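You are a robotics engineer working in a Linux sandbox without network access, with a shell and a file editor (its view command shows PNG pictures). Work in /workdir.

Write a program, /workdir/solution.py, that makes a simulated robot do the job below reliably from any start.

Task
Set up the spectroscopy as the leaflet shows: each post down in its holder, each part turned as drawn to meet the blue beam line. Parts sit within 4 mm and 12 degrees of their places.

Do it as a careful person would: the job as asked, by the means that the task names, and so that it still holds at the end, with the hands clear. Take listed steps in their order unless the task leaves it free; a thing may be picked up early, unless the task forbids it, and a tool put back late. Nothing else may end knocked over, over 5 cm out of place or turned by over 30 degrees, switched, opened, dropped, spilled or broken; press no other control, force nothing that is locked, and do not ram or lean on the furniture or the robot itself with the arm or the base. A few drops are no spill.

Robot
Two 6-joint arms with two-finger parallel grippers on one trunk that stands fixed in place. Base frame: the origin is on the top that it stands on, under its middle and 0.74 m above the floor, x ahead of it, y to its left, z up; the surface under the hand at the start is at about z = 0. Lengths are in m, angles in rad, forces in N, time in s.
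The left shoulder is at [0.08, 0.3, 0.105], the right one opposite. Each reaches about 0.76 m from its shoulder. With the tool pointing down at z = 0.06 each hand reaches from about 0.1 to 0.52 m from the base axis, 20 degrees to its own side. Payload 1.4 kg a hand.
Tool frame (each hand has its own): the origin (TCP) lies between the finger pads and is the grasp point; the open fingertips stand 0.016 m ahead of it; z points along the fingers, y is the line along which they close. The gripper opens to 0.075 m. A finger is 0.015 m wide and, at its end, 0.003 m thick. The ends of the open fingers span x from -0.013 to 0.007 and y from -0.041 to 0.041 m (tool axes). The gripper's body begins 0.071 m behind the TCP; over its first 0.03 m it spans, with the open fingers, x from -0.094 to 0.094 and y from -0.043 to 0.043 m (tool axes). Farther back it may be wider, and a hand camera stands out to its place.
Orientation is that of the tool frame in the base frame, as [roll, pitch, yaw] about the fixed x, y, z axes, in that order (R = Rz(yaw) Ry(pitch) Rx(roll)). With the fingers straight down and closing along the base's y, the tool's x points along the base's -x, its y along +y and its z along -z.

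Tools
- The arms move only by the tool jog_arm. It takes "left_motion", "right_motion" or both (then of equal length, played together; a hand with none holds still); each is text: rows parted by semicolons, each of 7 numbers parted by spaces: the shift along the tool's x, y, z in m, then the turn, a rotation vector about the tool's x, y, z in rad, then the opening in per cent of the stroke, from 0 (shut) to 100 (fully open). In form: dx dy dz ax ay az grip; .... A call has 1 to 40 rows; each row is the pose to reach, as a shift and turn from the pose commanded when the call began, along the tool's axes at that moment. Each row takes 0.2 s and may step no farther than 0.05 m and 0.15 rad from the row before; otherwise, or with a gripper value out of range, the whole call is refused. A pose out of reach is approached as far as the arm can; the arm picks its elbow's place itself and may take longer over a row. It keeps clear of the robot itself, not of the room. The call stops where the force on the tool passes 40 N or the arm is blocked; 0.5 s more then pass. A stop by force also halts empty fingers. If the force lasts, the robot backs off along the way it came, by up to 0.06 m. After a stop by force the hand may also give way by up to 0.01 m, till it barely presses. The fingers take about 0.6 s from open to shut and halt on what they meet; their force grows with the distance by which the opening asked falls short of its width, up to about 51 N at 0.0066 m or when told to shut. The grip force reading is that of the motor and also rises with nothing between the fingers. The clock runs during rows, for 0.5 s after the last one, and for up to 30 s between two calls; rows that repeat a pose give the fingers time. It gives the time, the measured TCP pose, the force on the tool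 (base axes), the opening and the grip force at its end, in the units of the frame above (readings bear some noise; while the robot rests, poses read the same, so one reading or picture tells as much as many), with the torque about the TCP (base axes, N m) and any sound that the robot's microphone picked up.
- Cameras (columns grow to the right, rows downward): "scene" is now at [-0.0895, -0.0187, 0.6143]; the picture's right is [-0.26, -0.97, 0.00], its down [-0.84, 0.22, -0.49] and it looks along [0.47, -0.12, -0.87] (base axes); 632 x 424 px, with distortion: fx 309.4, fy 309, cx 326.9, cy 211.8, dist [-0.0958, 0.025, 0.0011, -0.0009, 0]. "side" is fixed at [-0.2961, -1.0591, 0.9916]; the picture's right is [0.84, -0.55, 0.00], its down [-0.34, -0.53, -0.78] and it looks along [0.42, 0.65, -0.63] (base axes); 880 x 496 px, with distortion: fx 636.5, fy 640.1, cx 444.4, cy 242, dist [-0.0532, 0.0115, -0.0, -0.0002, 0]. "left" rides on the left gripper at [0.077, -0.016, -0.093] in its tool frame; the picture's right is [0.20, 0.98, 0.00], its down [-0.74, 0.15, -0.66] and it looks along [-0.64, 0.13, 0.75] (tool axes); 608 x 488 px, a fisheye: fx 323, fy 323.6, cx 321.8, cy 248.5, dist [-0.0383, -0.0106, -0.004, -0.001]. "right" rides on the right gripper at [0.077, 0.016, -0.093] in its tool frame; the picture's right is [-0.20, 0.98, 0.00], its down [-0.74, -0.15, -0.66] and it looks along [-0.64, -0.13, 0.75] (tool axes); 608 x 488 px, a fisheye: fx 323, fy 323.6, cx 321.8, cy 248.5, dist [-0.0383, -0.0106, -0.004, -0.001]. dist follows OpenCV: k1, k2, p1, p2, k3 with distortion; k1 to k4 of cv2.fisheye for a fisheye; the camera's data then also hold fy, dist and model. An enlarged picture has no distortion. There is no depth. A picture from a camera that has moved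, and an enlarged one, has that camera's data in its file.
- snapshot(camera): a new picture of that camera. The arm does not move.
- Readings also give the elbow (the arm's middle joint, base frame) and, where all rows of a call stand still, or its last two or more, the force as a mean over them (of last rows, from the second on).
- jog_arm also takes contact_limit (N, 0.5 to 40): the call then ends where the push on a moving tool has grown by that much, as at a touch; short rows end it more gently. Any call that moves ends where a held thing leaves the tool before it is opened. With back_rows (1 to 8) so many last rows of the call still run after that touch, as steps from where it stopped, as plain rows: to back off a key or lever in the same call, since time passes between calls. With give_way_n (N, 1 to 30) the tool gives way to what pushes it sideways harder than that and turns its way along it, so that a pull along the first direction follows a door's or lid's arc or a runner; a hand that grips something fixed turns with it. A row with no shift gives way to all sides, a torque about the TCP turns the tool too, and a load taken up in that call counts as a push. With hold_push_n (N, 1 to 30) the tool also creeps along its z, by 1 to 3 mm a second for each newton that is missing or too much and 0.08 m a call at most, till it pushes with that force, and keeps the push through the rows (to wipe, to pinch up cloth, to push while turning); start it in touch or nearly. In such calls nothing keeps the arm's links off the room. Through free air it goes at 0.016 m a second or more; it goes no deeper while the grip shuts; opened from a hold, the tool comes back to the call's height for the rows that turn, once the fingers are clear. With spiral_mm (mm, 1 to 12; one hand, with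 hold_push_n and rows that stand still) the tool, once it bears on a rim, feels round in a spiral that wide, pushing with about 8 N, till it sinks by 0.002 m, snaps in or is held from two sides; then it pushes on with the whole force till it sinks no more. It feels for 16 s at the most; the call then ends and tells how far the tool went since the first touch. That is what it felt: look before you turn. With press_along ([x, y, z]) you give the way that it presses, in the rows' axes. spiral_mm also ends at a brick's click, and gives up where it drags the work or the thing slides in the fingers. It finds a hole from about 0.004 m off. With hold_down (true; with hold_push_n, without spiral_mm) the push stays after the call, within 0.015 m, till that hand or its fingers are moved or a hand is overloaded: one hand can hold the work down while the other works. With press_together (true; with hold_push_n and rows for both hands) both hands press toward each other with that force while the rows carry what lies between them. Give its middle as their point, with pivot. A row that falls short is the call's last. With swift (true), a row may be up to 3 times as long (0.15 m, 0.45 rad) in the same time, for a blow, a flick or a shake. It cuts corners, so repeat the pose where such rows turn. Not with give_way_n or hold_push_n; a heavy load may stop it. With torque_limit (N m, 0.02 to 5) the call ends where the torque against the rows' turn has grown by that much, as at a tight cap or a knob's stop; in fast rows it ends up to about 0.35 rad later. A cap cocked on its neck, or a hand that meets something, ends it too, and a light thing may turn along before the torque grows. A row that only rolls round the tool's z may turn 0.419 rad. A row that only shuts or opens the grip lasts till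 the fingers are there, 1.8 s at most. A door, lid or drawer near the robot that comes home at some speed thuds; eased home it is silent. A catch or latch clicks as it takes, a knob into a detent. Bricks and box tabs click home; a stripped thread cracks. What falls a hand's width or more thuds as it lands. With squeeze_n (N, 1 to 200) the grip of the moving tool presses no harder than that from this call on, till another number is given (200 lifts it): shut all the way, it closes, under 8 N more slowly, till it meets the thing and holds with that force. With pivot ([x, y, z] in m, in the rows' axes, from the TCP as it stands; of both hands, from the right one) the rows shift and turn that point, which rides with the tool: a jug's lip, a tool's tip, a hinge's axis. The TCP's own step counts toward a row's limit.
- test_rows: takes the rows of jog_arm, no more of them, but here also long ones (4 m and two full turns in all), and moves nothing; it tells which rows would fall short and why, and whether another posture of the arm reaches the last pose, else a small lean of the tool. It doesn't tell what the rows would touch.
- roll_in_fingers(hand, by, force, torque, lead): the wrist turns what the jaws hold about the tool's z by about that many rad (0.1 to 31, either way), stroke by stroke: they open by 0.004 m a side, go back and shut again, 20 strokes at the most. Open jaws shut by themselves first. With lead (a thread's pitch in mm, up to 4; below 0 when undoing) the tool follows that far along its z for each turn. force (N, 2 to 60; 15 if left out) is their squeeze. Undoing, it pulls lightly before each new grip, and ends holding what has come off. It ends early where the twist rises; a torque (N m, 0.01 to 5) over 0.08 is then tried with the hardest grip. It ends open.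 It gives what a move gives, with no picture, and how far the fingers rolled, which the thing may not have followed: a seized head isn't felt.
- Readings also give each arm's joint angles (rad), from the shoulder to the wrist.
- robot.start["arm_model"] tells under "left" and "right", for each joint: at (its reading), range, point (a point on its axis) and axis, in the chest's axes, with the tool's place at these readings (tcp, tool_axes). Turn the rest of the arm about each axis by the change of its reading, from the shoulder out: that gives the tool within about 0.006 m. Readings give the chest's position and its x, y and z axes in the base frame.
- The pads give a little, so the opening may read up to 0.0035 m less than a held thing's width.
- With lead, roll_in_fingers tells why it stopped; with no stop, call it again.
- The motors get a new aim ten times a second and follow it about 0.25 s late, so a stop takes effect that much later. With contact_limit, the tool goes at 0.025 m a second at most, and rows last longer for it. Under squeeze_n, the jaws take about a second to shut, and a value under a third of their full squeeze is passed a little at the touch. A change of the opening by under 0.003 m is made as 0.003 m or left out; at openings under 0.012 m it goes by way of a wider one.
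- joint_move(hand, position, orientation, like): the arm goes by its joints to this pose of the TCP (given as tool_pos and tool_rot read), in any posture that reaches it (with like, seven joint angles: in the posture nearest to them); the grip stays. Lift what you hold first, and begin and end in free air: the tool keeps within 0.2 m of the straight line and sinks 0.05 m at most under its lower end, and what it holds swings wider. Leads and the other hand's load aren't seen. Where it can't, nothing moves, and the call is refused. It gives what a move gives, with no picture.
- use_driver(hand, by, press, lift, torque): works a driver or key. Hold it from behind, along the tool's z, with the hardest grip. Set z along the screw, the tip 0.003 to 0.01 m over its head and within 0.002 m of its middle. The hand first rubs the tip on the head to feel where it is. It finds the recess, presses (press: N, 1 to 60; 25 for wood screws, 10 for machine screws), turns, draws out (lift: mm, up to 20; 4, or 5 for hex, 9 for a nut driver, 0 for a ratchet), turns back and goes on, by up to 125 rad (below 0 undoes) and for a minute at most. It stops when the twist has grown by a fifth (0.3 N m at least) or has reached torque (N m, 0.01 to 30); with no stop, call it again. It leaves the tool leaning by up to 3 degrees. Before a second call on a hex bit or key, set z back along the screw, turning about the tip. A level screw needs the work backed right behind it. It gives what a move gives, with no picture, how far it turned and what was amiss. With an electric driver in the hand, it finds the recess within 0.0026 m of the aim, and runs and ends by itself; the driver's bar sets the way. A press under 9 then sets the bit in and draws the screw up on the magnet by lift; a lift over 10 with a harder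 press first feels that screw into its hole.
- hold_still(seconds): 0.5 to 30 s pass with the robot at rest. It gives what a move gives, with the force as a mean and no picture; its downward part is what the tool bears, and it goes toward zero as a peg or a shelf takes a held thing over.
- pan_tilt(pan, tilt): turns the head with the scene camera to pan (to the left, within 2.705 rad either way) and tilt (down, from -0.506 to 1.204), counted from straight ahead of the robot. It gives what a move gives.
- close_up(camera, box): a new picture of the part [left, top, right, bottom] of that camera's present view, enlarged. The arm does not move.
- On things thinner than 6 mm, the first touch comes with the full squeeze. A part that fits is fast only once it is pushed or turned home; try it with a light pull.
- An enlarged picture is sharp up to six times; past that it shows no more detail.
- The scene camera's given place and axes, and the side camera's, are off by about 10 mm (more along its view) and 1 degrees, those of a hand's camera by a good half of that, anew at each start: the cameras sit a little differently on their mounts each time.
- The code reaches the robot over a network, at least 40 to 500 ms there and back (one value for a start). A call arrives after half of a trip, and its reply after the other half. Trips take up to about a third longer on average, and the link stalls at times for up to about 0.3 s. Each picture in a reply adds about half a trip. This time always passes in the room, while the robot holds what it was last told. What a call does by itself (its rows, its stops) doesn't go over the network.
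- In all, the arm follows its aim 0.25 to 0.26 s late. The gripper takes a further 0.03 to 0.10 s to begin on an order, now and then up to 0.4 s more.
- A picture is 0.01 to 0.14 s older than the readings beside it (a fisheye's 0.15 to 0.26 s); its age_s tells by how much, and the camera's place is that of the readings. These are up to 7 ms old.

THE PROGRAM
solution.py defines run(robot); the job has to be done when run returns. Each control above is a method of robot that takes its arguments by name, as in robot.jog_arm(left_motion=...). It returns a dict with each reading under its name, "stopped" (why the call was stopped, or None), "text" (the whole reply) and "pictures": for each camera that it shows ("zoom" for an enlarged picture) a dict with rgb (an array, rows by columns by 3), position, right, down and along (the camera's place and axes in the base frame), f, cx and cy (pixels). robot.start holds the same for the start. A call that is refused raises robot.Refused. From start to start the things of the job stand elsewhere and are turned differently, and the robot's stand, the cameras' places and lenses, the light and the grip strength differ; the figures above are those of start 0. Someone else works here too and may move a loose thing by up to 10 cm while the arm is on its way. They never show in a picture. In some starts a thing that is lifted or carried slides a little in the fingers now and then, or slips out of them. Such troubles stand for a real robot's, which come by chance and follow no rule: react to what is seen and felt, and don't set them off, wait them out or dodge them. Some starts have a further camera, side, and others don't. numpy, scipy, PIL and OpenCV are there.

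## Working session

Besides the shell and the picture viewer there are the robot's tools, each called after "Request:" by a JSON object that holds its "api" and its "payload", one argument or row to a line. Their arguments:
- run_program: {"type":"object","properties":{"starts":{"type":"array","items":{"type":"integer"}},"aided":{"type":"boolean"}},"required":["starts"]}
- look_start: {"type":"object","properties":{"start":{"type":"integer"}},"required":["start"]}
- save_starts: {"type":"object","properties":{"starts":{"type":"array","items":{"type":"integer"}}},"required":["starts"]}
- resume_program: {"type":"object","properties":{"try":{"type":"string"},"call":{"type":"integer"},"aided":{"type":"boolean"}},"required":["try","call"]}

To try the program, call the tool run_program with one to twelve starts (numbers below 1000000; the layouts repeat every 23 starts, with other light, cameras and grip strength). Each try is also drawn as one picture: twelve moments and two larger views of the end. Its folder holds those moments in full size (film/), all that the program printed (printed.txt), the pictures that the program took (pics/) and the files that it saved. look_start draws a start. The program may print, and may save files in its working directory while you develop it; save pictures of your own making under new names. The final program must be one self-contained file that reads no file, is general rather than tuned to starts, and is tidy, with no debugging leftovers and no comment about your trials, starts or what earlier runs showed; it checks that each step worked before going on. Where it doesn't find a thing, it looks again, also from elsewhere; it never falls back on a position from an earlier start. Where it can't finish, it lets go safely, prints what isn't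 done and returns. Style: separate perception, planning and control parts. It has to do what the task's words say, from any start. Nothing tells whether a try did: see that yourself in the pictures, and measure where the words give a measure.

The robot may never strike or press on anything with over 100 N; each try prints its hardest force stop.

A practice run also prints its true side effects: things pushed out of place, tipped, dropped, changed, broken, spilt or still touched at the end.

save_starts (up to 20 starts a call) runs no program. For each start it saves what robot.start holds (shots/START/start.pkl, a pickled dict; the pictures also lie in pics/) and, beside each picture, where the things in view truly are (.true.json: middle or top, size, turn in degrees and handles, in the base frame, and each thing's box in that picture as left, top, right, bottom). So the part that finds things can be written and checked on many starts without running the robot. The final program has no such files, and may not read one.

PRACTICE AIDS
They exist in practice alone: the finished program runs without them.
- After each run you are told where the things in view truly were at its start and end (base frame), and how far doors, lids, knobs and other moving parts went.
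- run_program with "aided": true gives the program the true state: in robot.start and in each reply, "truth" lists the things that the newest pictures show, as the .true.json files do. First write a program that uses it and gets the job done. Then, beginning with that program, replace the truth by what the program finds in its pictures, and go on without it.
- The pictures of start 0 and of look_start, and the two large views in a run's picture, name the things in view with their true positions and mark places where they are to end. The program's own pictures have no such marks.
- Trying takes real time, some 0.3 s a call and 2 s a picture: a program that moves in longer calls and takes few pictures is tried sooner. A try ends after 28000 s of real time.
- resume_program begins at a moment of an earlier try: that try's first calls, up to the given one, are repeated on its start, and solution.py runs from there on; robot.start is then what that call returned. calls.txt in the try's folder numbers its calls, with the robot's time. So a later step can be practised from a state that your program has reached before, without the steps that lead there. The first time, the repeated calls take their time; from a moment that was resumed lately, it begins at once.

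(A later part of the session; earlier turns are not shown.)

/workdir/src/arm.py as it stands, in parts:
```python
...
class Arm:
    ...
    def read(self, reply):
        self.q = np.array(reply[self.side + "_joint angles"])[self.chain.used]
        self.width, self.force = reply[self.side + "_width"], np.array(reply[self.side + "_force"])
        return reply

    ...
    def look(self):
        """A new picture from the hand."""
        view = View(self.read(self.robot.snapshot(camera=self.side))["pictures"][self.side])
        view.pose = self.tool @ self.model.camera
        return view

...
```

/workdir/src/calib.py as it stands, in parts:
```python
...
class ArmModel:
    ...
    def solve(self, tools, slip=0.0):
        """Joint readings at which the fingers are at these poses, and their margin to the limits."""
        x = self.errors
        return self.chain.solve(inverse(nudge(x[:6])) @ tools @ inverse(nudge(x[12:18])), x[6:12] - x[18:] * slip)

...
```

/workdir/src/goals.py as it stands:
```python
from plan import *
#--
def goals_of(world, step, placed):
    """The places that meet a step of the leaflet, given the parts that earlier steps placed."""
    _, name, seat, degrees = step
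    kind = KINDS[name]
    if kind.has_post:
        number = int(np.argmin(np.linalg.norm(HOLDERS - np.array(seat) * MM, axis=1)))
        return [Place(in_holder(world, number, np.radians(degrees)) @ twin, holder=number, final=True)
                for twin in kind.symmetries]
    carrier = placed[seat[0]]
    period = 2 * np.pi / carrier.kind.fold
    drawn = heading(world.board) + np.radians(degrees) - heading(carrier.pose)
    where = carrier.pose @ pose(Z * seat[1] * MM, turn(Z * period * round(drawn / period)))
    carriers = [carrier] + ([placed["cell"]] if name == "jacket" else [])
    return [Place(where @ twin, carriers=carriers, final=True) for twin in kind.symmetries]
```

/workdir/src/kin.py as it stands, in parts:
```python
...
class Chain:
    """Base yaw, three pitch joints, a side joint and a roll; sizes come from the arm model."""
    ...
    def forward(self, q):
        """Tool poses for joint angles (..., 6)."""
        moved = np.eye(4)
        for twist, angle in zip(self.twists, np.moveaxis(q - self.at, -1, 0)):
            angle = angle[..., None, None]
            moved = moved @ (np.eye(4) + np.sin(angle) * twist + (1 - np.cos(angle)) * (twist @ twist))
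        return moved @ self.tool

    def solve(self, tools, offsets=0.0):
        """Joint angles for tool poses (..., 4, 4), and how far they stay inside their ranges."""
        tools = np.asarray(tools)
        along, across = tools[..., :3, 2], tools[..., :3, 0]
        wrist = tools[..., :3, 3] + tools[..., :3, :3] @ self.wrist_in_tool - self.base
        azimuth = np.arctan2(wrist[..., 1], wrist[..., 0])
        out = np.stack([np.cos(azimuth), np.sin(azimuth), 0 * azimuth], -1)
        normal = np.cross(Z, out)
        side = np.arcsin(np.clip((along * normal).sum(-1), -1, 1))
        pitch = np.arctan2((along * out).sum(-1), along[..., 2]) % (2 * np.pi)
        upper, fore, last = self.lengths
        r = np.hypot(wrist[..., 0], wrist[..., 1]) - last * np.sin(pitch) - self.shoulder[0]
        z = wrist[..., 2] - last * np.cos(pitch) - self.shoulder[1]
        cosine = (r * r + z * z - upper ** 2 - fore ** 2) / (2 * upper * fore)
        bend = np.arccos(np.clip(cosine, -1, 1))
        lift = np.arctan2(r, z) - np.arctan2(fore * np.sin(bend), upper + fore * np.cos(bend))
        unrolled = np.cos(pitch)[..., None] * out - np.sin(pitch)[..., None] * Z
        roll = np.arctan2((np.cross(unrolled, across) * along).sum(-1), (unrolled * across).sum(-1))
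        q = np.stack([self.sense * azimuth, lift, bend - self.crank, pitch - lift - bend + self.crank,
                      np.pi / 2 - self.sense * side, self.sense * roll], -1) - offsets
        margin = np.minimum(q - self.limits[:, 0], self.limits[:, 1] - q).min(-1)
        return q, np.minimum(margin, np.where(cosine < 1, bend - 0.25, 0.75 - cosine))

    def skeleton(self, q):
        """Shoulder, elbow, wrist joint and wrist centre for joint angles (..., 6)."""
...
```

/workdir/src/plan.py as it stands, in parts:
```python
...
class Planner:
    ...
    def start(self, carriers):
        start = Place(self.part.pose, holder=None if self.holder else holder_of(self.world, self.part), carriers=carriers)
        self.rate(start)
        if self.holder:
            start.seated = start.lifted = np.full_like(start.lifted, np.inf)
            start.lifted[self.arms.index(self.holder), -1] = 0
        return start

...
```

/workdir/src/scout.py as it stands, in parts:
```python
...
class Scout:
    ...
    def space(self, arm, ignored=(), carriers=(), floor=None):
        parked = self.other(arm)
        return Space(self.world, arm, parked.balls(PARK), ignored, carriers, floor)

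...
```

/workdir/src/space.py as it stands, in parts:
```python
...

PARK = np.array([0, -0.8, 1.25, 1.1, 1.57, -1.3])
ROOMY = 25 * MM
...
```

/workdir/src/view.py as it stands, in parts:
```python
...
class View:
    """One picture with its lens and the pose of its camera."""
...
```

```bash
cd /workdir; grep '!!' runs/012_start3/log.txt; tail -12 runs/012_start3/calls.txt | cut -c1-600; ls runs/012_start3; python3 - <<'E'
import pickle,numpy as np
np.set_printoptions(precision=3,suppress=True,linewidth=200)
M=pickle.load(open('/workdir/runs/012_start3/moves.pkl','rb'))
m=M[2]; print(m[1]); print(m[3]); print(m[5])
st=pickle.load(open('/workdir/shots/3/start.pkl','rb')); print(st['arm_model']['left']['range'])
E
```

```text
[  44   45]    mv l 25 d 545.2 err [-43.2 384.8 318.9] [-52.4 -46.9  54.1] F [ 0.5 -0.1 -3.9] w 74.9  !! None | ["left hand out of reach, approached as far as the arm can: row 8 (row 8: the arm can't take that pose from this posture; short by 0.028 m and 0.087 rad)"] 
20 22.2 s close_up
21 22.6 s close_up
22 22.9 s close_up
23 24.4 s pan_tilt
24 24.7 s snapshot
25 25.0 s close_up
26 25.3 s close_up
27 25.6 s close_up
28 45.4 s jog_arm
29 49.7 s jog_arm
30 50.6 s jog_arm
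31 50.9 s snapshot
calls.txt
film
film.png
log.txt
moves.pkl
pics
printed.txt
solution.py
[-0.017 -0.806  1.244  1.098  1.552 -1.297]
[[-0.017 -0.844  1.244  1.098  1.552 -1.297]
 [-0.017 -0.921  1.244  1.098  1.552 -1.297]
 [-0.017 -0.998  1.244  1.098  1.552 -1.297]
 [ 0.04  -0.939  1.237  1.11   1.553 -1.309]
 [ 0.103 -0.864  1.23   1.123  1.554 -1.322]
 [ 0.166 -0.79   1.222  1.136  1.555 -1.336]
 [ 0.229 -0.716  1.215  1.149  1.555 -1.349]
 [ 0.29  -0.643  1.207  1.162  1.556 -1.362]
 [ 0.352 -0.571  1.2    1.175  1.557 -1.375]
 [ 0.411 -0.501  1.193  1.187  1.558 -1.387]
 [ 0.471 -0.43   1.186  1.2    1.559 -1.4  ]
 [ 0.529 -0.362  1.179  1.212  1.559 -1.412]
 [ 0.587 -0.293  1.172  1.224  1.56  -1.424]
 [ 0.644 -0.227  1.165  1.236  1.561 -1.436]
 [ 0.7   -0.16   1.158  1.248  1.562 -1.448]
 [ 0.755 -0.095  1.151  1.259  1.563 -1.46 ]
 [ 0.81  -0.03   1.145  1.271  1.563 -1.471]
 [ 0.864  0.034  1.138  1.282  1.564 -1.483]
 [ 0.918  0.097  1.132  1.293  1.565 -1.494]
 [ 0.972  0.16   1.126  1.304  1.566 -1.505]
 [ 1.025  0.223  1.119  1.315  1.566 -1.516]
 [ 1.078  0.285  1.113  1.326  1.567 -1.528]
 [ 1.13   0.347  1.107  1.337  1.568 -1.539]
 [ 1.157  0.378  1.103  1.343  1.568 -1.544]
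 [ 1.17   0.394  1.102  1.346  1.568 -1.547]]
[ 0.578 -0.695  1.216  1.157  1.902 -1.318]
[[-2.58309, 3.01942], [-1.53589, 2.05949], [0.0, 0.0], [0.03491, 3.05433], [-1.53589, 1.53589], [0.03491, 3.10669], [-2.05949, 2.05949]]
```

```bash
cd /workdir; export OMP_NUM_THREADS=1; python3 - <<'E'
import sys; sys.path[:0]=['dev','src']
import pickle,numpy as np
from space import *
np.set_printoptions(precision=3,suppress=True,linewidth=200)
M=pickle.load(open('/workdir/runs/012_start3/moves.pkl','rb'))
st=pickle.load(open('/workdir/shots/3/start.pkl','rb'))
c=Chain(st['arm_model']['left'],np.array(st['chest position']))
print(c.lengths,c.shoulder,c.crank,c.wrist_in_tool,c.base)
m=M[2]
for q in [PARK,*m[3][:10],m[5]]:
    s=c.skeleton(q); print(q,s[-1]-c.base,c.forward(q)[:3,3]-c.base,c.solve(c.forward(q))[1])
E
cat runs/012_start3/printed.txt | tail -5; cat dev/why.py dev/mont.py dev/load.py
```

```text
[np.float64(0.2640178213681796), np.float64(0.25216909009630817), np.float64(0.07397148622046557)] [0.02  0.105] -0.24041731846672798 [-0.044  0.    -0.166] [0.06 0.3  0.  ]
[ 0.   -0.8   1.25  1.1   1.57 -1.3 ] [-0.043  0.     0.537] [0.124 0.042 0.529] -2.176488472356631
[-0.017 -0.844  1.244  1.098  1.552 -1.297] [-0.064 -0.001  0.535] [0.103 0.041 0.535] -2.1761944657397363
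[-0.017 -0.921  1.244  1.098  1.552 -1.297] [-0.096 -0.002  0.527] [0.07 0.04 0.54] -2.162959437505596
[-0.017 -0.998  1.244  1.098  1.552 -1.297] [-0.128 -0.002  0.517] [0.036 0.04  0.543] -2.149677253467588
[ 0.04  -0.939  1.237  1.11   1.553 -1.309] [-0.105  0.004  0.525] [0.063 0.037 0.541] -2.1539537097272827
[ 0.103 -0.864  1.23   1.123  1.554 -1.322] [-0.075  0.008  0.533] [0.095 0.03  0.536] -2.1603642819691844
[ 0.166 -0.79   1.222  1.136  1.555 -1.336] [-0.045  0.008  0.539] [0.127 0.019 0.529] -2.166743870603603
[ 0.229 -0.716  1.215  1.149  1.555 -1.349] [-0.015  0.003  0.542] [0.156 0.005 0.52 ] -2.173134991158328
[ 0.29  -0.643  1.207  1.162  1.556 -1.362] [ 0.014 -0.004  0.544] [ 0.183 -0.012  0.509] 0.3736823968926619
[ 0.352 -0.571  1.2    1.175  1.557 -1.375] [ 0.042 -0.015  0.544] [ 0.207 -0.032  0.497] 0.3609142536846872
[ 0.411 -0.501  1.193  1.187  1.558 -1.387] [ 0.068 -0.03   0.541] [ 0.228 -0.054  0.483] 0.3484109739606076
[ 0.578 -0.695  1.216  1.157  1.902 -1.318] [-0.005  0.003  0.542] [0.165 0.005 0.516] -2.1679041749066457
                ~~~~~~~~~^^^^^^^^^^^^^^^^^^^^^^^^^^^^^^^^^^^^^^^
  File "/workdir/src/arm.py", line 36, in read
    self.q = np.array(reply[self.side + "_joint angles"])[self.chain.used]
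                      ~~~~~^^^^^^^^^^^^^^^^^^^^^^^^^^^^^
KeyError: 'left_joint angles'
from goals import *
def nm(W,t):
    return t.kind.name if t.kind else 'plate' if t is W.plate else 'holder' if t in W.holders else 'stand' if t in W.stands else 'leaflet' if t in W.leaflet else 'foot'
def culprit(W,sp,q,opening):
    all_=sp.things; sp.things=[]; base=sp.clearance(q,opening).min(); out=[(base,'bounds/table/self')]
    for t in all_:
        sp.things=[t]; c=sp.clearance(q,opening).min()
        if c<base-1e-6: out.append((c,nm(W,t)))
    sp.things=all_; return ' '.join('%s %.0f'%(n,c*1e3) for c,n in sorted(out)[:2])
def why(W,arms,space_of,p,place,top=3):
    rows=[]
    for a in arms:
        sp=space_of(a,[p],place.carriers)
        for g in grasps_of(p.kind):
            T=place.pose@g.tool; q,m=a.model.solve(np.array([T,T@pose(-Z*BACK),shifted(T,Z*place.lift)]))
            if m.min()>-0.15 and T[2,2]<-0.07:
                c=sp.clearance(q,g.opening); rows.append((min(c.min()/.003,1+(m.min()-.03)/.03),a,g,T,q,m,c,sp))
    for _,a,g,T,q,m,c,sp in sorted(rows,key=lambda r:-r[0])[:top]: print('      ',a.side,int(g.width*1e3),T[:3,2],'m',m,'c',(c*1e3).round(),culprit(W,sp,q,g.opening))
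import cv2, sys, numpy as np
def mont(files,out,cols=2,scale=1.0):
    ims=[cv2.imread(f) if isinstance(f,str) else f for f in files]
    ims=[cv2.resize(i,None,fx=scale,fy=scale,interpolation=cv2.INTER_CUBIC if scale>1 else cv2.INTER_AREA) for i in ims]
    h=max(i.shape[0] for i in ims); w=max(i.shape[1] for i in ims)
    rows=(len(ims)+cols-1)//cols
    M=np.zeros((rows*h,cols*w,3),np.uint8)
    for k,i in enumerate(ims):
        M[(k//cols)*h:(k//cols)*h+i.shape[0],(k%cols)*w:(k%cols)*w+i.shape[1]]=i
    cv2.imwrite(out,M)
if __name__=='__main__':
    mont(sys.argv[4:],sys.argv[1],int(sys.argv[2]),float(sys.argv[3]))
import sys,pickle,glob; sys.path[:0]=['/workdir/dev','/workdir/src']
import cv2,numpy as np
from mont import mont
np.set_printoptions(precision=2,suppress=True,linewidth=170)
def survey(s):
    f=sorted(glob.glob(f'/workdir/runs/01[0-3]_start{s}/z.pkl'))[-1]; out=pickle.load(open(f,'rb'))
    for t,p,_ in out: p['rgb']=cv2.imdecode(p['rgb'],1)
    return out
```

```bash
cd /workdir; python3 - <<'E'
import re
def sub(f,a,b):
    s=open(f).read(); assert a in s,(f,a); open(f,'w').write(s.replace(a,b,1))
sub('src/arm.py','View(self.read(self.robot.snapshot(camera=self.side))["pictures"][self.side])','View(self.robot.snapshot(camera=self.side)["pictures"][self.side])')
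sub('src/space.py','PARK = np.array([0, -0.8, 1.25, 1.1, 1.57, -1.3])','PARK = np.array([0, -0.8, 1.85, 0.55, 1.57, -1.3])')
sub('src/kin.py','''        return q, np.minimum(margin, np.where''','''        margin = np.minimum(margin, 2 * np.hypot(wrist[..., 0], wrist[..., 1]) - 0.07)
        return q, np.minimum(margin, np.where''')
E
cat > dev/ed.py <<'E'
def sub(f,a,b):
    f='/workdir/src/%s.py'%f if '/' not in f else f
    s=open(f).read(); assert s.count(a)==1,(f,s.count(a),a); open(f,'w').write(s.replace(a,b,1))
E
```

```text
(no output)
```

Request:
{"api": "run_program", "payload": {
  "starts": [3]
}}

```text
start 3: the program ran to its end; ended at 1382 s after 899 calls; force stops 0; side effects: none; picture: runs/013_start3/film.png
truly, at the start (base frame, m): spectroscopy breadboard middle [0.258, -0.031, 0.028], turned -6.0 degrees; cell cradle middle [0.172, 0.367, 0.036], turned -36.0 degrees; red mirror middle [0.379, 0.365, 0.022], turned 34.0 degrees; cube table middle [0.293, 0.381, 0.035], turned -61.0 degrees; red mirror middle [0.53, -0.429, 0.022], turned 168.0 degrees; green detector middle [0.29, -0.22, 0.053], turned 104.0 degrees; blue collimator middle [0.174, 0.22, 0.046], turned -40.0 degrees; gold waveplate middle [0.476, 0.109, 0.048], turned -93.0 degrees; black iris middle [0.478, -0.114, 0.051], turned -149.0 degrees; red mirror middle [0.512, -0.332, 0.022], turned 58.0 degrees; polarising cube middle [0.44, -0.455, 0.01], turned -107.0 degrees; vapour cell middle [0.201, -0.367, 0.013], turned 31.0 degrees; heater jacket middle [0.401, -0.219, 0.016], turned -3.0 degrees; optics stand middle [0.408, -0.317, 0.013], turned -90.0 degrees; optics stand middle [0.375, 0.235, 0.013], turned -90.0 degrees; cell rest middle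 [0.29, -0.325, 0.007], turned -90.0 degrees
truly, at the end (base frame, m): spectroscopy breadboard middle [0.258, -0.031, 0.028], turned -6.0 degrees; cell cradle middle [0.223, 0.045, 0.061], turned -6.0 degrees; red mirror middle [0.133, 0.055, 0.074], turned 83.0 degrees; cube table middle [0.307, 0.037, 0.061], turned -95.0 degrees; red mirror middle [0.391, 0.048, 0.074], turned -51.0 degrees; green detector middle [0.3, -0.033, 0.078], turned 174.0 degrees; blue collimator middle [0.132, -0.09, 0.072], turned 84.0 degrees; gold waveplate middle [0.212, -0.098, 0.074], turned -96.0 degrees; black iris middle [0.288, -0.106, 0.076], turned -97.0 degrees; red mirror middle [0.373, -0.135, 0.074], turned -141.0 degrees; polarising cube middle [0.307, 0.037, 0.101], turned -5.0 degrees; vapour cell middle [0.224, 0.045, 0.101], turned 174.0 degrees; heater jacket middle [0.224, 0.045, 0.103], turned 174.0 degrees; optics stand middle [0.375, 0.235, 0.013], turned -90.0 degrees
the mirror did not go in
the mirror did not go in
end mirror True
cradle True
cube table True
the mirror did not go in
the mirror did not go in
back mirror True
the hand met something
the hand met something
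the hand met something
the mirror did not go in
front mirror True
detector True
cube True
cell True
the iris is not where it was
the iris is not where it was
the iris is not where it was
the iris did not go in
iris True
waveplate True
collimator True
the jacket lies differently than planned for
no room for the fingers at the jacket
jacket True
```

View /workdir/runs/013_start3/film.png

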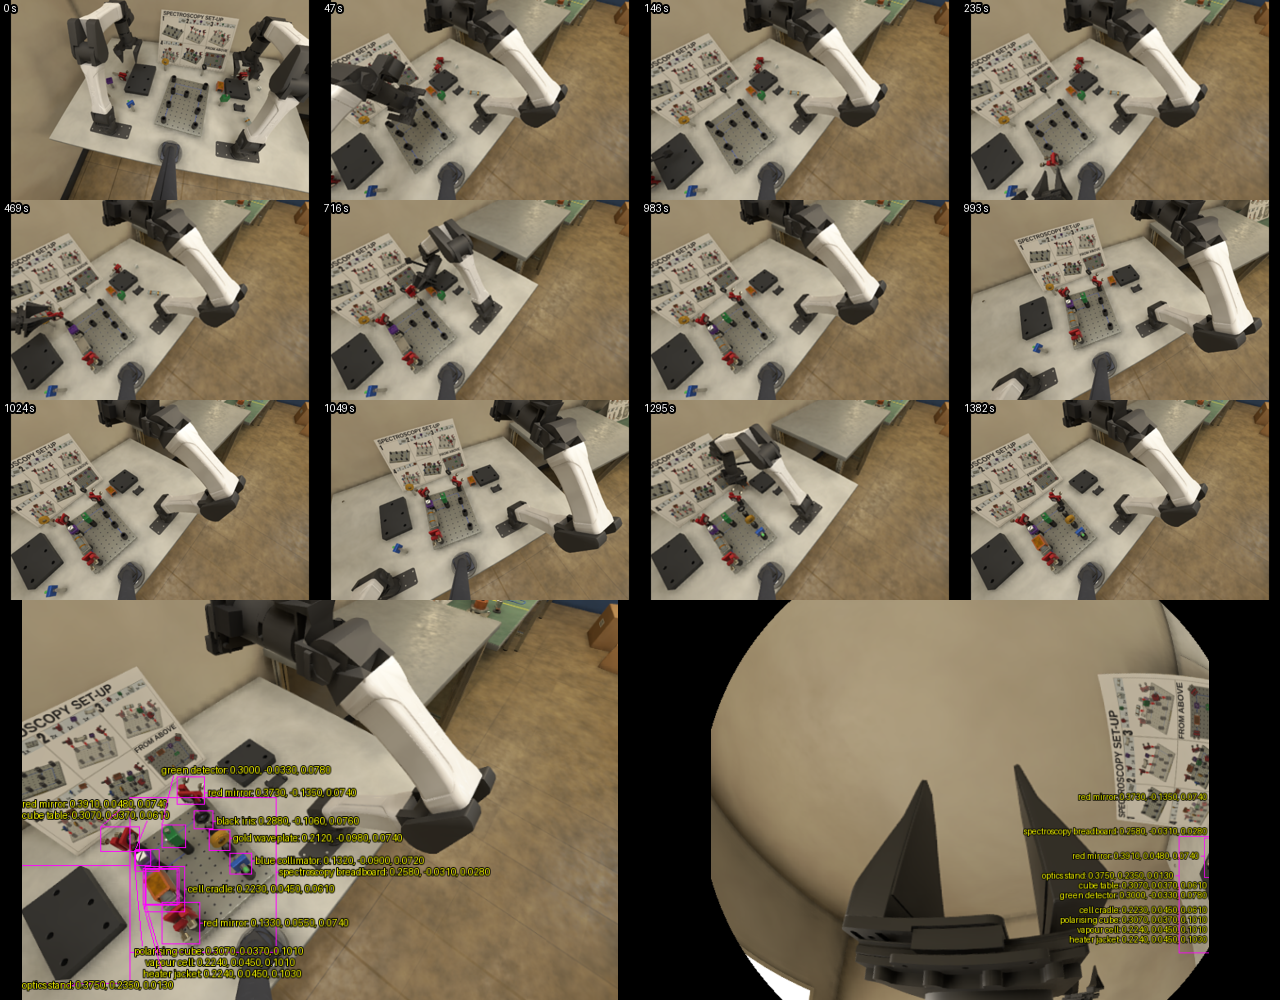

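```bash
cd /workdir; wc runs/013_start3/log.txt; tail -1 runs/013_start3/log.txt; grep -v ' mv \|cand' runs/013_start3/log.txt | cut -c1-190 | head -120
```

```text
 1081 20633 97319 runs/013_start3/log.txt
[1241 1382]    mv r 23 d 481.7 err [-3.48  0.02  1.71] [-0.36 -0.23 -0.22] F [0.6 0.3 0.6] w 46.7   
[  61   71]   calshot 0.43 True
[  61   71]   calshot 0.46 True
[  62   71]   calshot 0.48 True
[  62   71]   calshot 0.52 True
[  62   71]   calshot 0.55 True
[  62   71]   calshot 0.54 True
[  62   71] calibrated left [ 11.6   2.8  -1.4  -0.1 -14.7  -5.8 -17.2  14.    2.7  45.9 -61.1   8.1  -0.4  -0.1  -0.4   2.1  -3.8  -0.3   2.7   0.3   0.4   1.3   2.3   1.6] [-1.1  3.1  3.1]
[  62   71]     res [ 0.1 -0.8  0.2] [-0.1 -0.  -0. ]
[  62   71]     res [0.2 1.  0.3] [ 0.1 -0.1 -0. ]
[  62   71]     res [-0.2 -0.2 -0.5] [0.  0.1 0. ]
[  62   71]     res [-0.2 -0.  -0.6] [0.  0.1 0. ]
[  62   71]     res [0.1 0.1 0. ] [ 0. -0. -0.]
[  62   71]     res [-0.2  0.1  0.6] [-0.  -0.   0.1]
[  88  114]   calshot 0.57 True
[  88  114]   calshot 0.53 True
[  89  114]   calshot 0.60 True
[  89  114]   calshot 0.49 True
[  89  114]   calshot 0.59 True
[  89  114]   calshot 0.58 True
[  89  114] calibrated right [-11.1   1.   -0.8  -0.8 -16.7  -9.1   4.9  11.7 -10.9 -47.7   4.4 -50.2  -0.5  -0.1  -0.2   0.4  -1.4  -1.6   1.8   0.1   0.2  -0.2   2.1   1.5] [ 4.5  2.5 -5.3
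[  89  114]     res [-0.3  0.2  0. ] [-0.  -0.1  0.1]
[  89  114]     res [-0.2  0.2 -0.3] [-0.  0. -0.]
[  89  114]     res [ 0.7 -0.5  0.5] [ 0.   0.1 -0.1]
[  89  114]     res [-0.1  0.4  0.1] [ 0. -0. -0.]
[  89  114]     res [-0.  -0.   0.1] [-0.   0.1  0.1]
[  89  114]     res [ 0.2 -0.3 -0.3] [-0. -0. -0.]
[  89  114] world 3 1 []
[  89  114]      mirror [ 529.5 -435.6   22.3] [ 1.  0. -0.] 108
[  89  114]      mirror [ 507.8 -336.7   22.7] [ 1. -0.  0.] 128
[  89  114]      mirror [379.7 364.   22.4] [ 1. -0.  0.] 160
[  89  114]      cube table [295.4 380.1  35. ] [-0.  0.  1.] 29
[  89  114]      detector [ 289.  -222.3   52.3] [-0. -0.  1.] -76
[  89  114]      waveplate [477.9 106.6  47.4] [-0. -0.  1.] 87
[  89  114]      collimator [176.  219.   45.6] [-0.  0.  1.] 139
[  89  114]      cell [ 198.5 -370.5   12.1] [-0. -0.  1.] 30
[  89  114]      jacket [ 400.1 -223.    15.8] [-0. -0.  1.] -4
[  89  114]      cradle [174.2 367.6  35.9] [0. 0. 1.] 144
[  89  114]      iris [ 477.7 -117.7   50.2] [-0.  0.  1.] 29
[  89  114]      cube [ 438.5 -460.3   10. ] [0. 0. 1.] 72
[  91  114] PLAN end mirror 8.5 L w31 lean 29/60 H0, L~ w40 lean 15/15 goal
[ 100  132]   update mirror 0.46 sight 1.00 [-1.16 -0.82  0.4 ] [0.48 0.12 0.13] at [378.52 363.21  22.79] v001_mirror
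[ 102  135]   update mirror 0.45 sight 0.96 [-0.24 -0.51 -0.06] [ 0.01  0.07 -0.24] at [378.28 362.7   22.73] v002_mirror
[ 109  147]  closed mirror width 27.0 of 31.3 [-2.08 -0.66 -2.27] [-0.34  0.4   0.97]
[ 113  149]   inhand 0.38 0.38 [-1.57  1.96 -0.99] [-0.6  -0.12  0.87] v003_held
[ 129  162]   dots [-0.2   0.22 -0.52] [-0.01  0.   -0.39]
[ 129  162]   inhand 0.39 0.39 [-0.05  0.1  -0.28] [-0.19 -0.38 -0.04] v004_held
[ 138  170]   dots [ 0.11  0.93 -0.54] [0.18 0.08 0.1 ]
[ 139  170]   inhand 0.39 0.39 [-0.09  0.04 -0.07] [-0.01 -0.22 -0.08] v005_held
[ 147  178]  down to 17.2 [-0.67 -8.17 30.67] [-2.91 -0.41 -0.4 ] F [-1.5  0.3  4.3]
[ 150  180] PRINT the mirror did not go in
[ 150  180] PLAN end mirror 7.0 L w31 lean 60/60 H0, L~ w40 lean 15/15 goal
[ 154  182]   dots [ 0.11  0.88 -0.89] [ 0.09  0.02 -0.24]
[ 155  182]   inhand 0.39 0.39 [ 0.04  0.02 -0.11] [-0.03  0.01 -0.07] v006_held
[ 163  190]   dots [ 0.23 -1.04  1.15] [-0.26 -0.03  0.05]
[ 163  190]   inhand 0.39 0.39 [ 0.07 -0.07 -0.09] [0.04 0.05 0.02] v007_held
[ 172  198]   dots [-0.19  0.68 -0.58] [ 0.26 -0.05 -0.13]
[ 173  198]   inhand 0.39 0.39 [-0.11  0.06  0.08] [ 0.04 -0.06 -0.11] v008_held
[ 181  206]  down to 17.2 [ 2.54 -2.85 30.63] [-0.34 -3.28 -0.61] F [-4.9  4.5  6.2]
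[ 183  208] PRINT the mirror did not go in
[ 184  208] PLAN end mirror 7.0 L w31 lean 60/60 H0, L~ w40 lean 15/15 goal
[ 188  210]   dots [-0.09  0.28 -0.26] [ 0.02  0.04 -0.19]
[ 188  210]   inhand 0.36 0.36 [-0.89 -0.02 -0.09] [ 0.33 -2.11 -0.13] v009_held
[ 196  218]   dots [ 0.34 -0.39  0.78] [-0.18 -0.04 -0.01]
[ 196  218]   inhand 0.36 0.36 [-0.03 -0.04 -0.16] [ 0.07 -0.23 -0.03] v010_held
[ 205  226]  down to 17.2 [-0.67 -0.16 15.86] [ 0.22  0.24 -0.21] F [-1.3 -1.3  0.7]
[ 207  229]  down to -2.5 [ 0.76 -0.58  0.59] [-0.09 -0.72 -0.47] F [-2.7  3.5  5.5]
[ 213  236]   dots [ 0.79  0.8  -0.42] [-0.06  0.27  0.32]
[ 213  236]   update mirror 0.42 sight 0.93 [-0.11 -0.03  1.37] [-0.03 -0.2  -0.48] at [138.72  55.19  76.37] v011_mirror
[ 213  236] PLAN end mirror 2.6 L~ w40 lean 14/15 goal
[ 218  244]   dots [0.23 0.29 0.36] [ 0.07 -0.07  0.08]
[ 219  244]   update mirror 0.38 sight 0.94 [ 0.09 -0.49 -1.21] [-0.09  0.25 -0.14] at [138.81  54.7   75.16] v012_mirror
[ 222  248]   dots [-0.19 -0.18 -0.13] [-0.06 -0.08 -0.16]
[ 222  248]   update mirror 0.41 sight 0.91 [-0.04  0.32  0.97] [ 0.03  0.21 -0.01] at [138.77  55.03  76.13] v013_mirror
[ 229  259]  closed mirror width 41.4 of 40.8 [-0.2  -0.13 -0.59] [ 0.16  0.03 -0.17]
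[ 244  273]   dots [-1.15 -0.21  0.3 ] [-0.01  0.48  0.15]
[ 245  273]   update mirror 0.39 sight 0.92 [-2.55  0.16 -1.29] [-0.02  0.21 -0.06] at [133.61  52.5   77.48] v014_mirror
[ 245  273] PRINT end mirror True
[ 245  273] PLAN cradle 3.3 L w36 lean 0/0 goal
[ 250  280]   update cradle 0.47 sight 1.00 [ 0.05 -2.04  1.24] [-0.01 -0.4  -0.53] at [174.29 365.52  37.12] v015_cradle
[ 253  284]   update cradle 0.47 sight 1.00 [1.13 0.37 0.36] [-0.12 -0.07 -0.11] at [175.42 365.9   37.49] v016_cradle
[ 257  290]  closed cradle width 35.3 of 36.0 [-0.88 -0.03 -1.03] [-0.11  0.38  0.06]
[ 259  292]   inhand 0.34 0.34 [-0.11  0.13 -0.99] [-0.4   0.12 -0.04] v017_held
[ 266  298]   dots [-0.45 -0.11  0.54] [-0.09  0.08  0.03]
[ 266  298]   inhand 0.31 0.31 [ 0.18  0.1  -0.02] [-0.28 -0.05  0.02] v018_held
[ 271  304]   dots [-0.58  0.9  -0.13] [0.12 0.08 0.03]
[ 272  304]   inhand 0.30 0.30 [-0.01  0.11  0.04] [-0.16 -0.01 -0.02] v019_held
[ 278  312]  down to 17.2 [-0.9  -0.25 18.37] [0.11 0.07 0.03] F [ 0.  -1.  -0.7]
[ 280  314]  down to -2.5 [ 0.16 -0.63  2.25] [-0.25 -0.06  0.18] F [ 1.1 -1.3  3.7]
[ 285  319]   dots [ 0.76 -0.59 -0.09] [-0.08 -0.    0.01]
[ 285  319]   update cradle 0.38 sight 1.00 [0.28 0.07 1.72] [-0.16 -0.1   0.31] at [222.84  43.47  63.67] v020_cradle
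[ 285  319] PRINT cradle True
[ 286  319] PLAN cube table 3.3 L w32 lean 14/15 goal
[ 289  325]   update cube table 0.66 sight 1.00 [ 1.45 -0.71  0.28] [ 0.07 -0.11 -0.04] at [296.87 379.42  35.25] v021_cubetable
[ 292  328]   update cube table 0.67 sight 1.00 [-0.02 -0.49  0.58] [-0.03  0.16 -0.03] at [296.84 378.93  35.82] v022_cubetable
[ 297  338]  closed cube table width 31.2 of 32.0 [ 0.91 -0.06  2.8 ] [ 0.22 -0.72 -0.09]
[ 300  340]   inhand 0.60 0.60 [0.43 0.2  0.16] [-0.16  0.19 -0.12] v023_held
[ 305  346]   dots [-0.37  0.27  0.53] [0.02 0.14 0.03]
[ 305  346]   inhand 0.57 0.57 [ 0.16  0.05 -0.04] [-0.12  0.24 -0.12] v024_held
[ 313  353]   dots [-0.04  0.16  0.08] [-0.02 -0.03 -0.09]
[ 313  353]   inhand 0.55 0.55 [ 0.01 -0.   -0.03] [ 0.02 -0.02 -0.12] v025_held
[ 320  360]  down to 17.2 [ 0.27 -0.12 21.52] [-0.31 -0.32 -0.07] F [ 2.3 -1.9 -0.6]
[ 322  362]  down to -2.5 [ 0.9  -0.44 10.03] [-0.69 -0.65 -0.06] F [ 2.7 -4.2  9.2]
[ 327  368]   dots [-0.6   0.61 -0.58] [0.1  0.11 0.02]
[ 327  368]   update cube table 0.59 sight 0.81 [0.7  0.04 0.76] [ 0.21 -0.08 -0.76] at [306.75  34.22  62.26] v026_cubetable
[ 327  368] PRINT cube table True
[ 332  368] PLAN back mirror 16.3 R w31 lean 29/30 table, L w50 lean 45/45 H3, L~ w44 lean 15/15 goal
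[ 341  384]   update mirror 0.48 sight 1.00 [2.06 0.23 4.74] [ 0.55 -0.18  0.26] at [ 531.52 -435.35   27.03] v027_mirror
[ 343  387]   update mirror 0.43 sight 0.93 [-0.14  1.01 -0.1 ] [-0.09 -0.12  0.12] at [ 531.38 -434.35   26.94] v028_mirror
[ 350  398]  closed mirror width 27.0 of 31.3 [-0.21  0.73  1.4 ] [ 0.19 -0.13  0.1 ]
[ 353  401]   inhand 0.42 0.42 [ 0.39 -1.83 -0.28] [-0.38 -0.02  0.29] v029_held
[ 363  408]   inhand 0.40 0.40 [ 0.03 -0.06  0.02] [-0.09 -0.19 -0.35] v030_held
[ 371  415]   inhand 0.40 0.40 [ 0.02  0.08 -0.07] [0.18 0.21 0.31] v031_held
[ 379  422]  down to -2.5 [0.88 0.75 1.47] [-0.14  0.25 -0.41] F [-2.1 -2.7 12.9]
[ 385  428]   update mirror 0.36 sight 0.93 [0.24 1.16 2.55] [-0.05  0.24 -0.49] at [ 180.24 -228.84   24.55] v032_mirror
[ 386  428] PLAN back mirror 9.3 L w50 lean 45/45 H3, L~ w44 lean 15/15 goal
[ 394  441]   update mirror 0.39 sight 1.00 [-0.39 -3.42  0.6 ] [-0.18 -0.04  0.29] at [ 179.85 -232.26   25.14] v033_mirror
[ 397  445]   update mirror 0.34 sight 1.00 [-0.28 -1.23  0.35] [-0.1  -0.17  0.03] at [ 179.57 -233.48   25.5 ] v034_mirror
[ 404  457]  closed mirror width 50.9 of 50.7 [-0.73 -0.59 -1.17] [0.08 0.11 0.04]
[ 407  459]   inhand 0.42 0.42 [-0.44  0.53 -1.19] [-0.44 -0.49  0.4 ] v035_held
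[ 417  469]   dots [ 0.33  0.34 -1.27] [-0.03 -0.21  0.17]
```

```bash
cd /workdir; grep -n 'PLAN\|PRINT\|down to\|closed\|!!' runs/013_start3/log.txt | cut -c1-200 | tail -n +27
```

```text
327:[ 386  428] PLAN back mirror 9.3 L w50 lean 45/45 H3, L~ w44 lean 15/15 goal
343:[ 404  457]  closed mirror width 50.9 of 50.7 [-0.73 -0.59 -1.17] [0.08 0.11 0.04]
362:[ 432  484]  down to 17.2 [-0.75 -9.61 29.57] [-3.16  0.32 -0.01] F [ 1.2 -0.5  4. ]
364:[ 434  486] PRINT the mirror did not go in
365:[ 435  486] PLAN back mirror 6.9 L w50 lean 45/45 H3, L~ w44 lean 15/15 goal
382:[ 453  504]  down to 17.2 [ 3.67 -9.1  30.11] [-2.58 -0.72  0.06] F [2.8 0.7 4.6]
384:[ 455  506] PRINT the mirror did not go in
385:[ 455  506] PLAN back mirror 6.9 L w50 lean 45/45 H3, L~ w44 lean 15/15 goal
402:[ 474  524]  down to 17.2 [-1.1  -1.57 20.99] [-0.3   0.05  0.36] F [-0.1 -0.5  0.4]
404:[ 476  526]  down to -2.5 [-0.25 -1.7   2.67] [-0.26 -0.26  0.41] F [2.4 1.  0.8]
411:[ 482  531] PLAN back mirror 3.2 L~ w44 lean 15/15 goal
428:[ 497  554]  closed mirror width 43.7 of 44.0 [-1.48  0.88 -1.21] [0.29 0.44 0.36]
436:[ 509  564] PRINT back mirror True
437:[ 511  564] PLAN front mirror 15.7 R w50 lean 15/15 table, L w50 lean 45/45 H4, R~ w44 lean 15/15 goal
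452:[ 528  594]  closed mirror width 50.9 of 50.7 [-0.57  0.5   0.9 ] [0.03 0.19 0.11]
468:[ 552  619]  down to -2.5 [-1.58  1.17 -0.21] [ 0.38  1.04 -0.21] F [-1.1 -2.1 13.9]
474:[ 557  625] PLAN front mirror 9.4 L w50 lean 44/45 H4, R~ w44 lean 15/15 goal
484:[ 572  648]    mv l 3 d 3.7 err [ 1.15 -1.97  2.38] [-0.58  0.04  0.29] F [-0.2  1.   1. ] w 66.5  !! None | ["left hand out of reach, approached as far as the arm can: row 2 (row 2: the arm would
485:[ 572  649]    mv l 4 d 20.5 err [-5.29  7.44  4.34] [ 0.5  -0.14  0.36] F [-0.7  5.9  0.4] w 66.5  !! None | ["left hand out of reach, approached as far as the arm can: row 2 (row 2: the arm woul
486:[ 572  649] PRINT the hand met something
487:[ 573  649] PLAN front mirror 10.4 L w50 lean 45/45 H4, R~ w44 lean 15/15 goal
494:[ 580  658]    mv l 4 d 20.8 err [-1.95  3.01 -0.63] [ 0.28 -0.28 -0.19] F [-0.3  1.9 -0.8] w 66.5  !! None | ["left hand out of reach, approached as far as the arm can: row 4 (row 4: the arm woul
495:[ 580  658] PRINT the hand met something
496:[ 580  658] PLAN front mirror 10.9 L w50 lean 45/45 H4, R~ w44 lean 15/15 goal
503:[ 587  666]    mv l 5 d 24.2 err [-8.42  8.01  5.04] [ 0.17 -0.11  0.19] F [-0.4 -0.4  1.8] w 66.5  !! None | ["left hand out of reach, approached as far as the arm can: row 2 (row 2: the arm woul
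504:[ 587  666] PRINT the hand met something
505:[ 587  666] PLAN front mirror 11.9 R w31 lean 30/60 H4, R~ w44 lean 15/15 H4, L~ w40 lean 30/30 goal
521:[ 607  697]  closed mirror width 27.0 of 31.3 [-0.2  -0.51 -0.6 ] [-0.12  0.18 -0.11]
540:[ 638  721]  down to 17.2 [ 0.15  0.61 28.2 ] [ 0.72 -0.71 -0.43] F [ 0.3 -4.5  4.7]
542:[ 640  723] PRINT the mirror did not go in
543:[ 641  723] PLAN front mirror 10.5 R w31 lean 59/59 H4, R~ w44 lean 15/15 H4, L~ w40 lean 30/30 goal
560:[ 663  741]  down to 17.2 [ 0.08 -0.49 20.48] [ 0.31  0.06 -0.32] F [0.5 0.1 1.1]
562:[ 666  743]  down to -2.5 [ 0.35 -0.38  0.74] [ 0.42 -0.35 -0.29] F [1.8 1.3 0.8]
569:[ 672  749] PLAN front mirror 5.6 R~ w44 lean 14/15 H4, L~ w40 lean 30/30 goal
586:[ 687  771]  closed mirror width 43.7 of 44.0 [ 0.03 -0.14 -1.62] [-0.13  0.13 -0.04]
594:[ 702  782] PLAN front mirror 2.8 L~ w40 lean 30/30 goal
610:[ 720  808]  closed mirror width 41.8 of 40.8 [ 1.12 -1.27 -2.73] [-0.26 -0.15  0.1 ]
618:[ 729  816] PRINT front mirror True
619:[ 729  816] PLAN detector 3.3 R w36 lean 14/15 goal
637:[ 745  842]  closed detector width 35.3 of 36.0 [-0.65  0.57 -0.55] [ 0.11  0.1  -0.05]
657:[ 768  864]  down to 17.2 [-0.39  1.04 19.97] [-0.06  0.01  0.27] F [0.8 0.8 0.6]
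659:[ 771  866]  down to -2.5 [-0.04  0.72  0.53] [-0.14  0.09  0.23] F [1.9 2.  2.9]
666:[ 775  871] PRINT detector True
667:[ 775  871] PLAN cube 4.6 R w20 lean 14/15 goal
681:[ 788  891]  closed cube width 19.8 of 20.0 [-0.04 -0.56 -1.7 ] [0.07 0.17 0.03]
701:[ 810  913]  down to -2.5 [0.94 0.44 1.25] [ 0.14 -0.33 -0.01] F [1.3 3.6 4.7]
708:[ 816  918] PRINT cube True
709:[ 816  918] PLAN cell 5.7 R w25 lean 15/15 goal
724:[ 831  942]  closed cell width 25.1 of 25.0 [ 0.89 -0.16  0.36] [-0.07 -0.76 -0.19]
742:[ 854  964]  down to -2.5 [ 0.3  -0.26  0.9 ] [-0.16 -0.11  0.16] F [-1.2  3.4  6.1]
749:[ 859  969] PRINT cell True
750:[ 860  969] PLAN iris 3.7 R w10 lean 14/15 goal
754:[ 865  977] PRINT the iris is not where it was
772:[ 886  983] PLAN iris 3.7 R w10 lean 15/15 goal
776:[ 891 1005] PRINT the iris is not where it was
794:[ 912 1010] PLAN iris 3.7 R w10 lean 15/15 goal
798:[ 918 1033] PRINT the iris is not where it was
816:[ 938 1038] PLAN iris 3.8 R w10 lean 14/15 goal
831:[ 952 1077]  closed iris width 9.1 of 10.0 [ 0.24  0.29 -5.87] [-0.18  0.38  0.06]
857:[ 982 1106]  down to 17.2 [-0.98 -0.8  28.28] [ 0.26 -0.49  0.04] F [-0.1  0.   9.6]
859:[ 984 1108] PRINT the iris did not go in
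860:[ 984 1108] PLAN iris 3.1 R w10 lean 14/14 goal
877:[1002 1125]  down to 17.2 [ 0.03  1.82 18.93] [ 0.3   0.04 -0.01] F [2.6 0.8 1. ]
879:[1005 1127]  down to -2.5 [ 0.25  1.9  -0.89] [ 0.41 -0.07 -0.12] F [1.8 0.6 0.1]
886:[1011 1133] PRINT iris True
887:[1011 1133] PLAN waveplate 3.8 L w15 lean 30/30 goal
902:[1027 1157]  closed waveplate width 14.4 of 15.0 [ 1.01  0.1  -0.93] [ 0.03 -0.25 -0.15]
928:[1063 1187]  down to 17.2 [ 0.28 -0.25 17.06] [-0.07  0.09  0.05] F [ 0.2 -1.9  0.3]
930:[1066 1189]  down to -2.5 [-0.03 -0.66  0.4 ] [-0.06  0.15  0.07] F [ 1.3 -3.   3.6]
937:[1071 1194] PRINT waveplate True
938:[1071 1194] PLAN collimator 4.3 L w34 lean 15/15 goal
951:[1083 1214]  closed collimator width 33.4 of 34.0 [-0.54  0.57 -0.82] [0.14 0.08 0.05]
971:[1114 1244]  down to 17.2 [-0.8  -0.32 20.3 ] [-0.25 -0.14 -0.15] F [ 0.   0.7 -0.4]
973:[1117 1246]  down to -2.5 [-0.31 -0.89 -0.68] [-0.34 -0.14 -0.2 ] F [ 0.  -0.6  2.7]
980:[1122 1251] PRINT collimator True
981:[1123 1251] PLAN jacket 10.6 R w53 lean 29/30 table, L w35 lean 15/15 goal
989:[1133 1267] PRINT the jacket lies differently than planned for
990:[1134 1267] PLAN jacket 8.9 R w35 lean 30/30 goal
994:[1137 1273] PRINT no room for the fingers at the jacket
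995:[1138 1273] PLAN jacket 10.6 R w53 lean 14/15 table, R w35 lean 15/15 goal
1008:[1151 1293]  closed jacket width 52.8 of 53.0 [ 0.16 -0.18 -1.89] [-0.17  0.32 -0.34]
1027:[1174 1314]  down to -2.5 [0.53 0.56 0.66] [-0.09 -0.09  0.14] F [-2.7 -1.7  2.7]
1034:[1179 1320] PLAN jacket 4.3 R w35 lean 14/15 goal
1050:[1192 1340]  closed jacket width 35.0 of 35.0 [-0.61  0.79 -1.57] [ 0.16  0.37 -0.07]
1073:[1234 1371]  down to -2.5 [-0.12  0.55  0.08] [ 0.34  0.06 -0.19] F [ 1.4  3.7 -0.5]
1080:[1238 1376] PRINT jacket True
```

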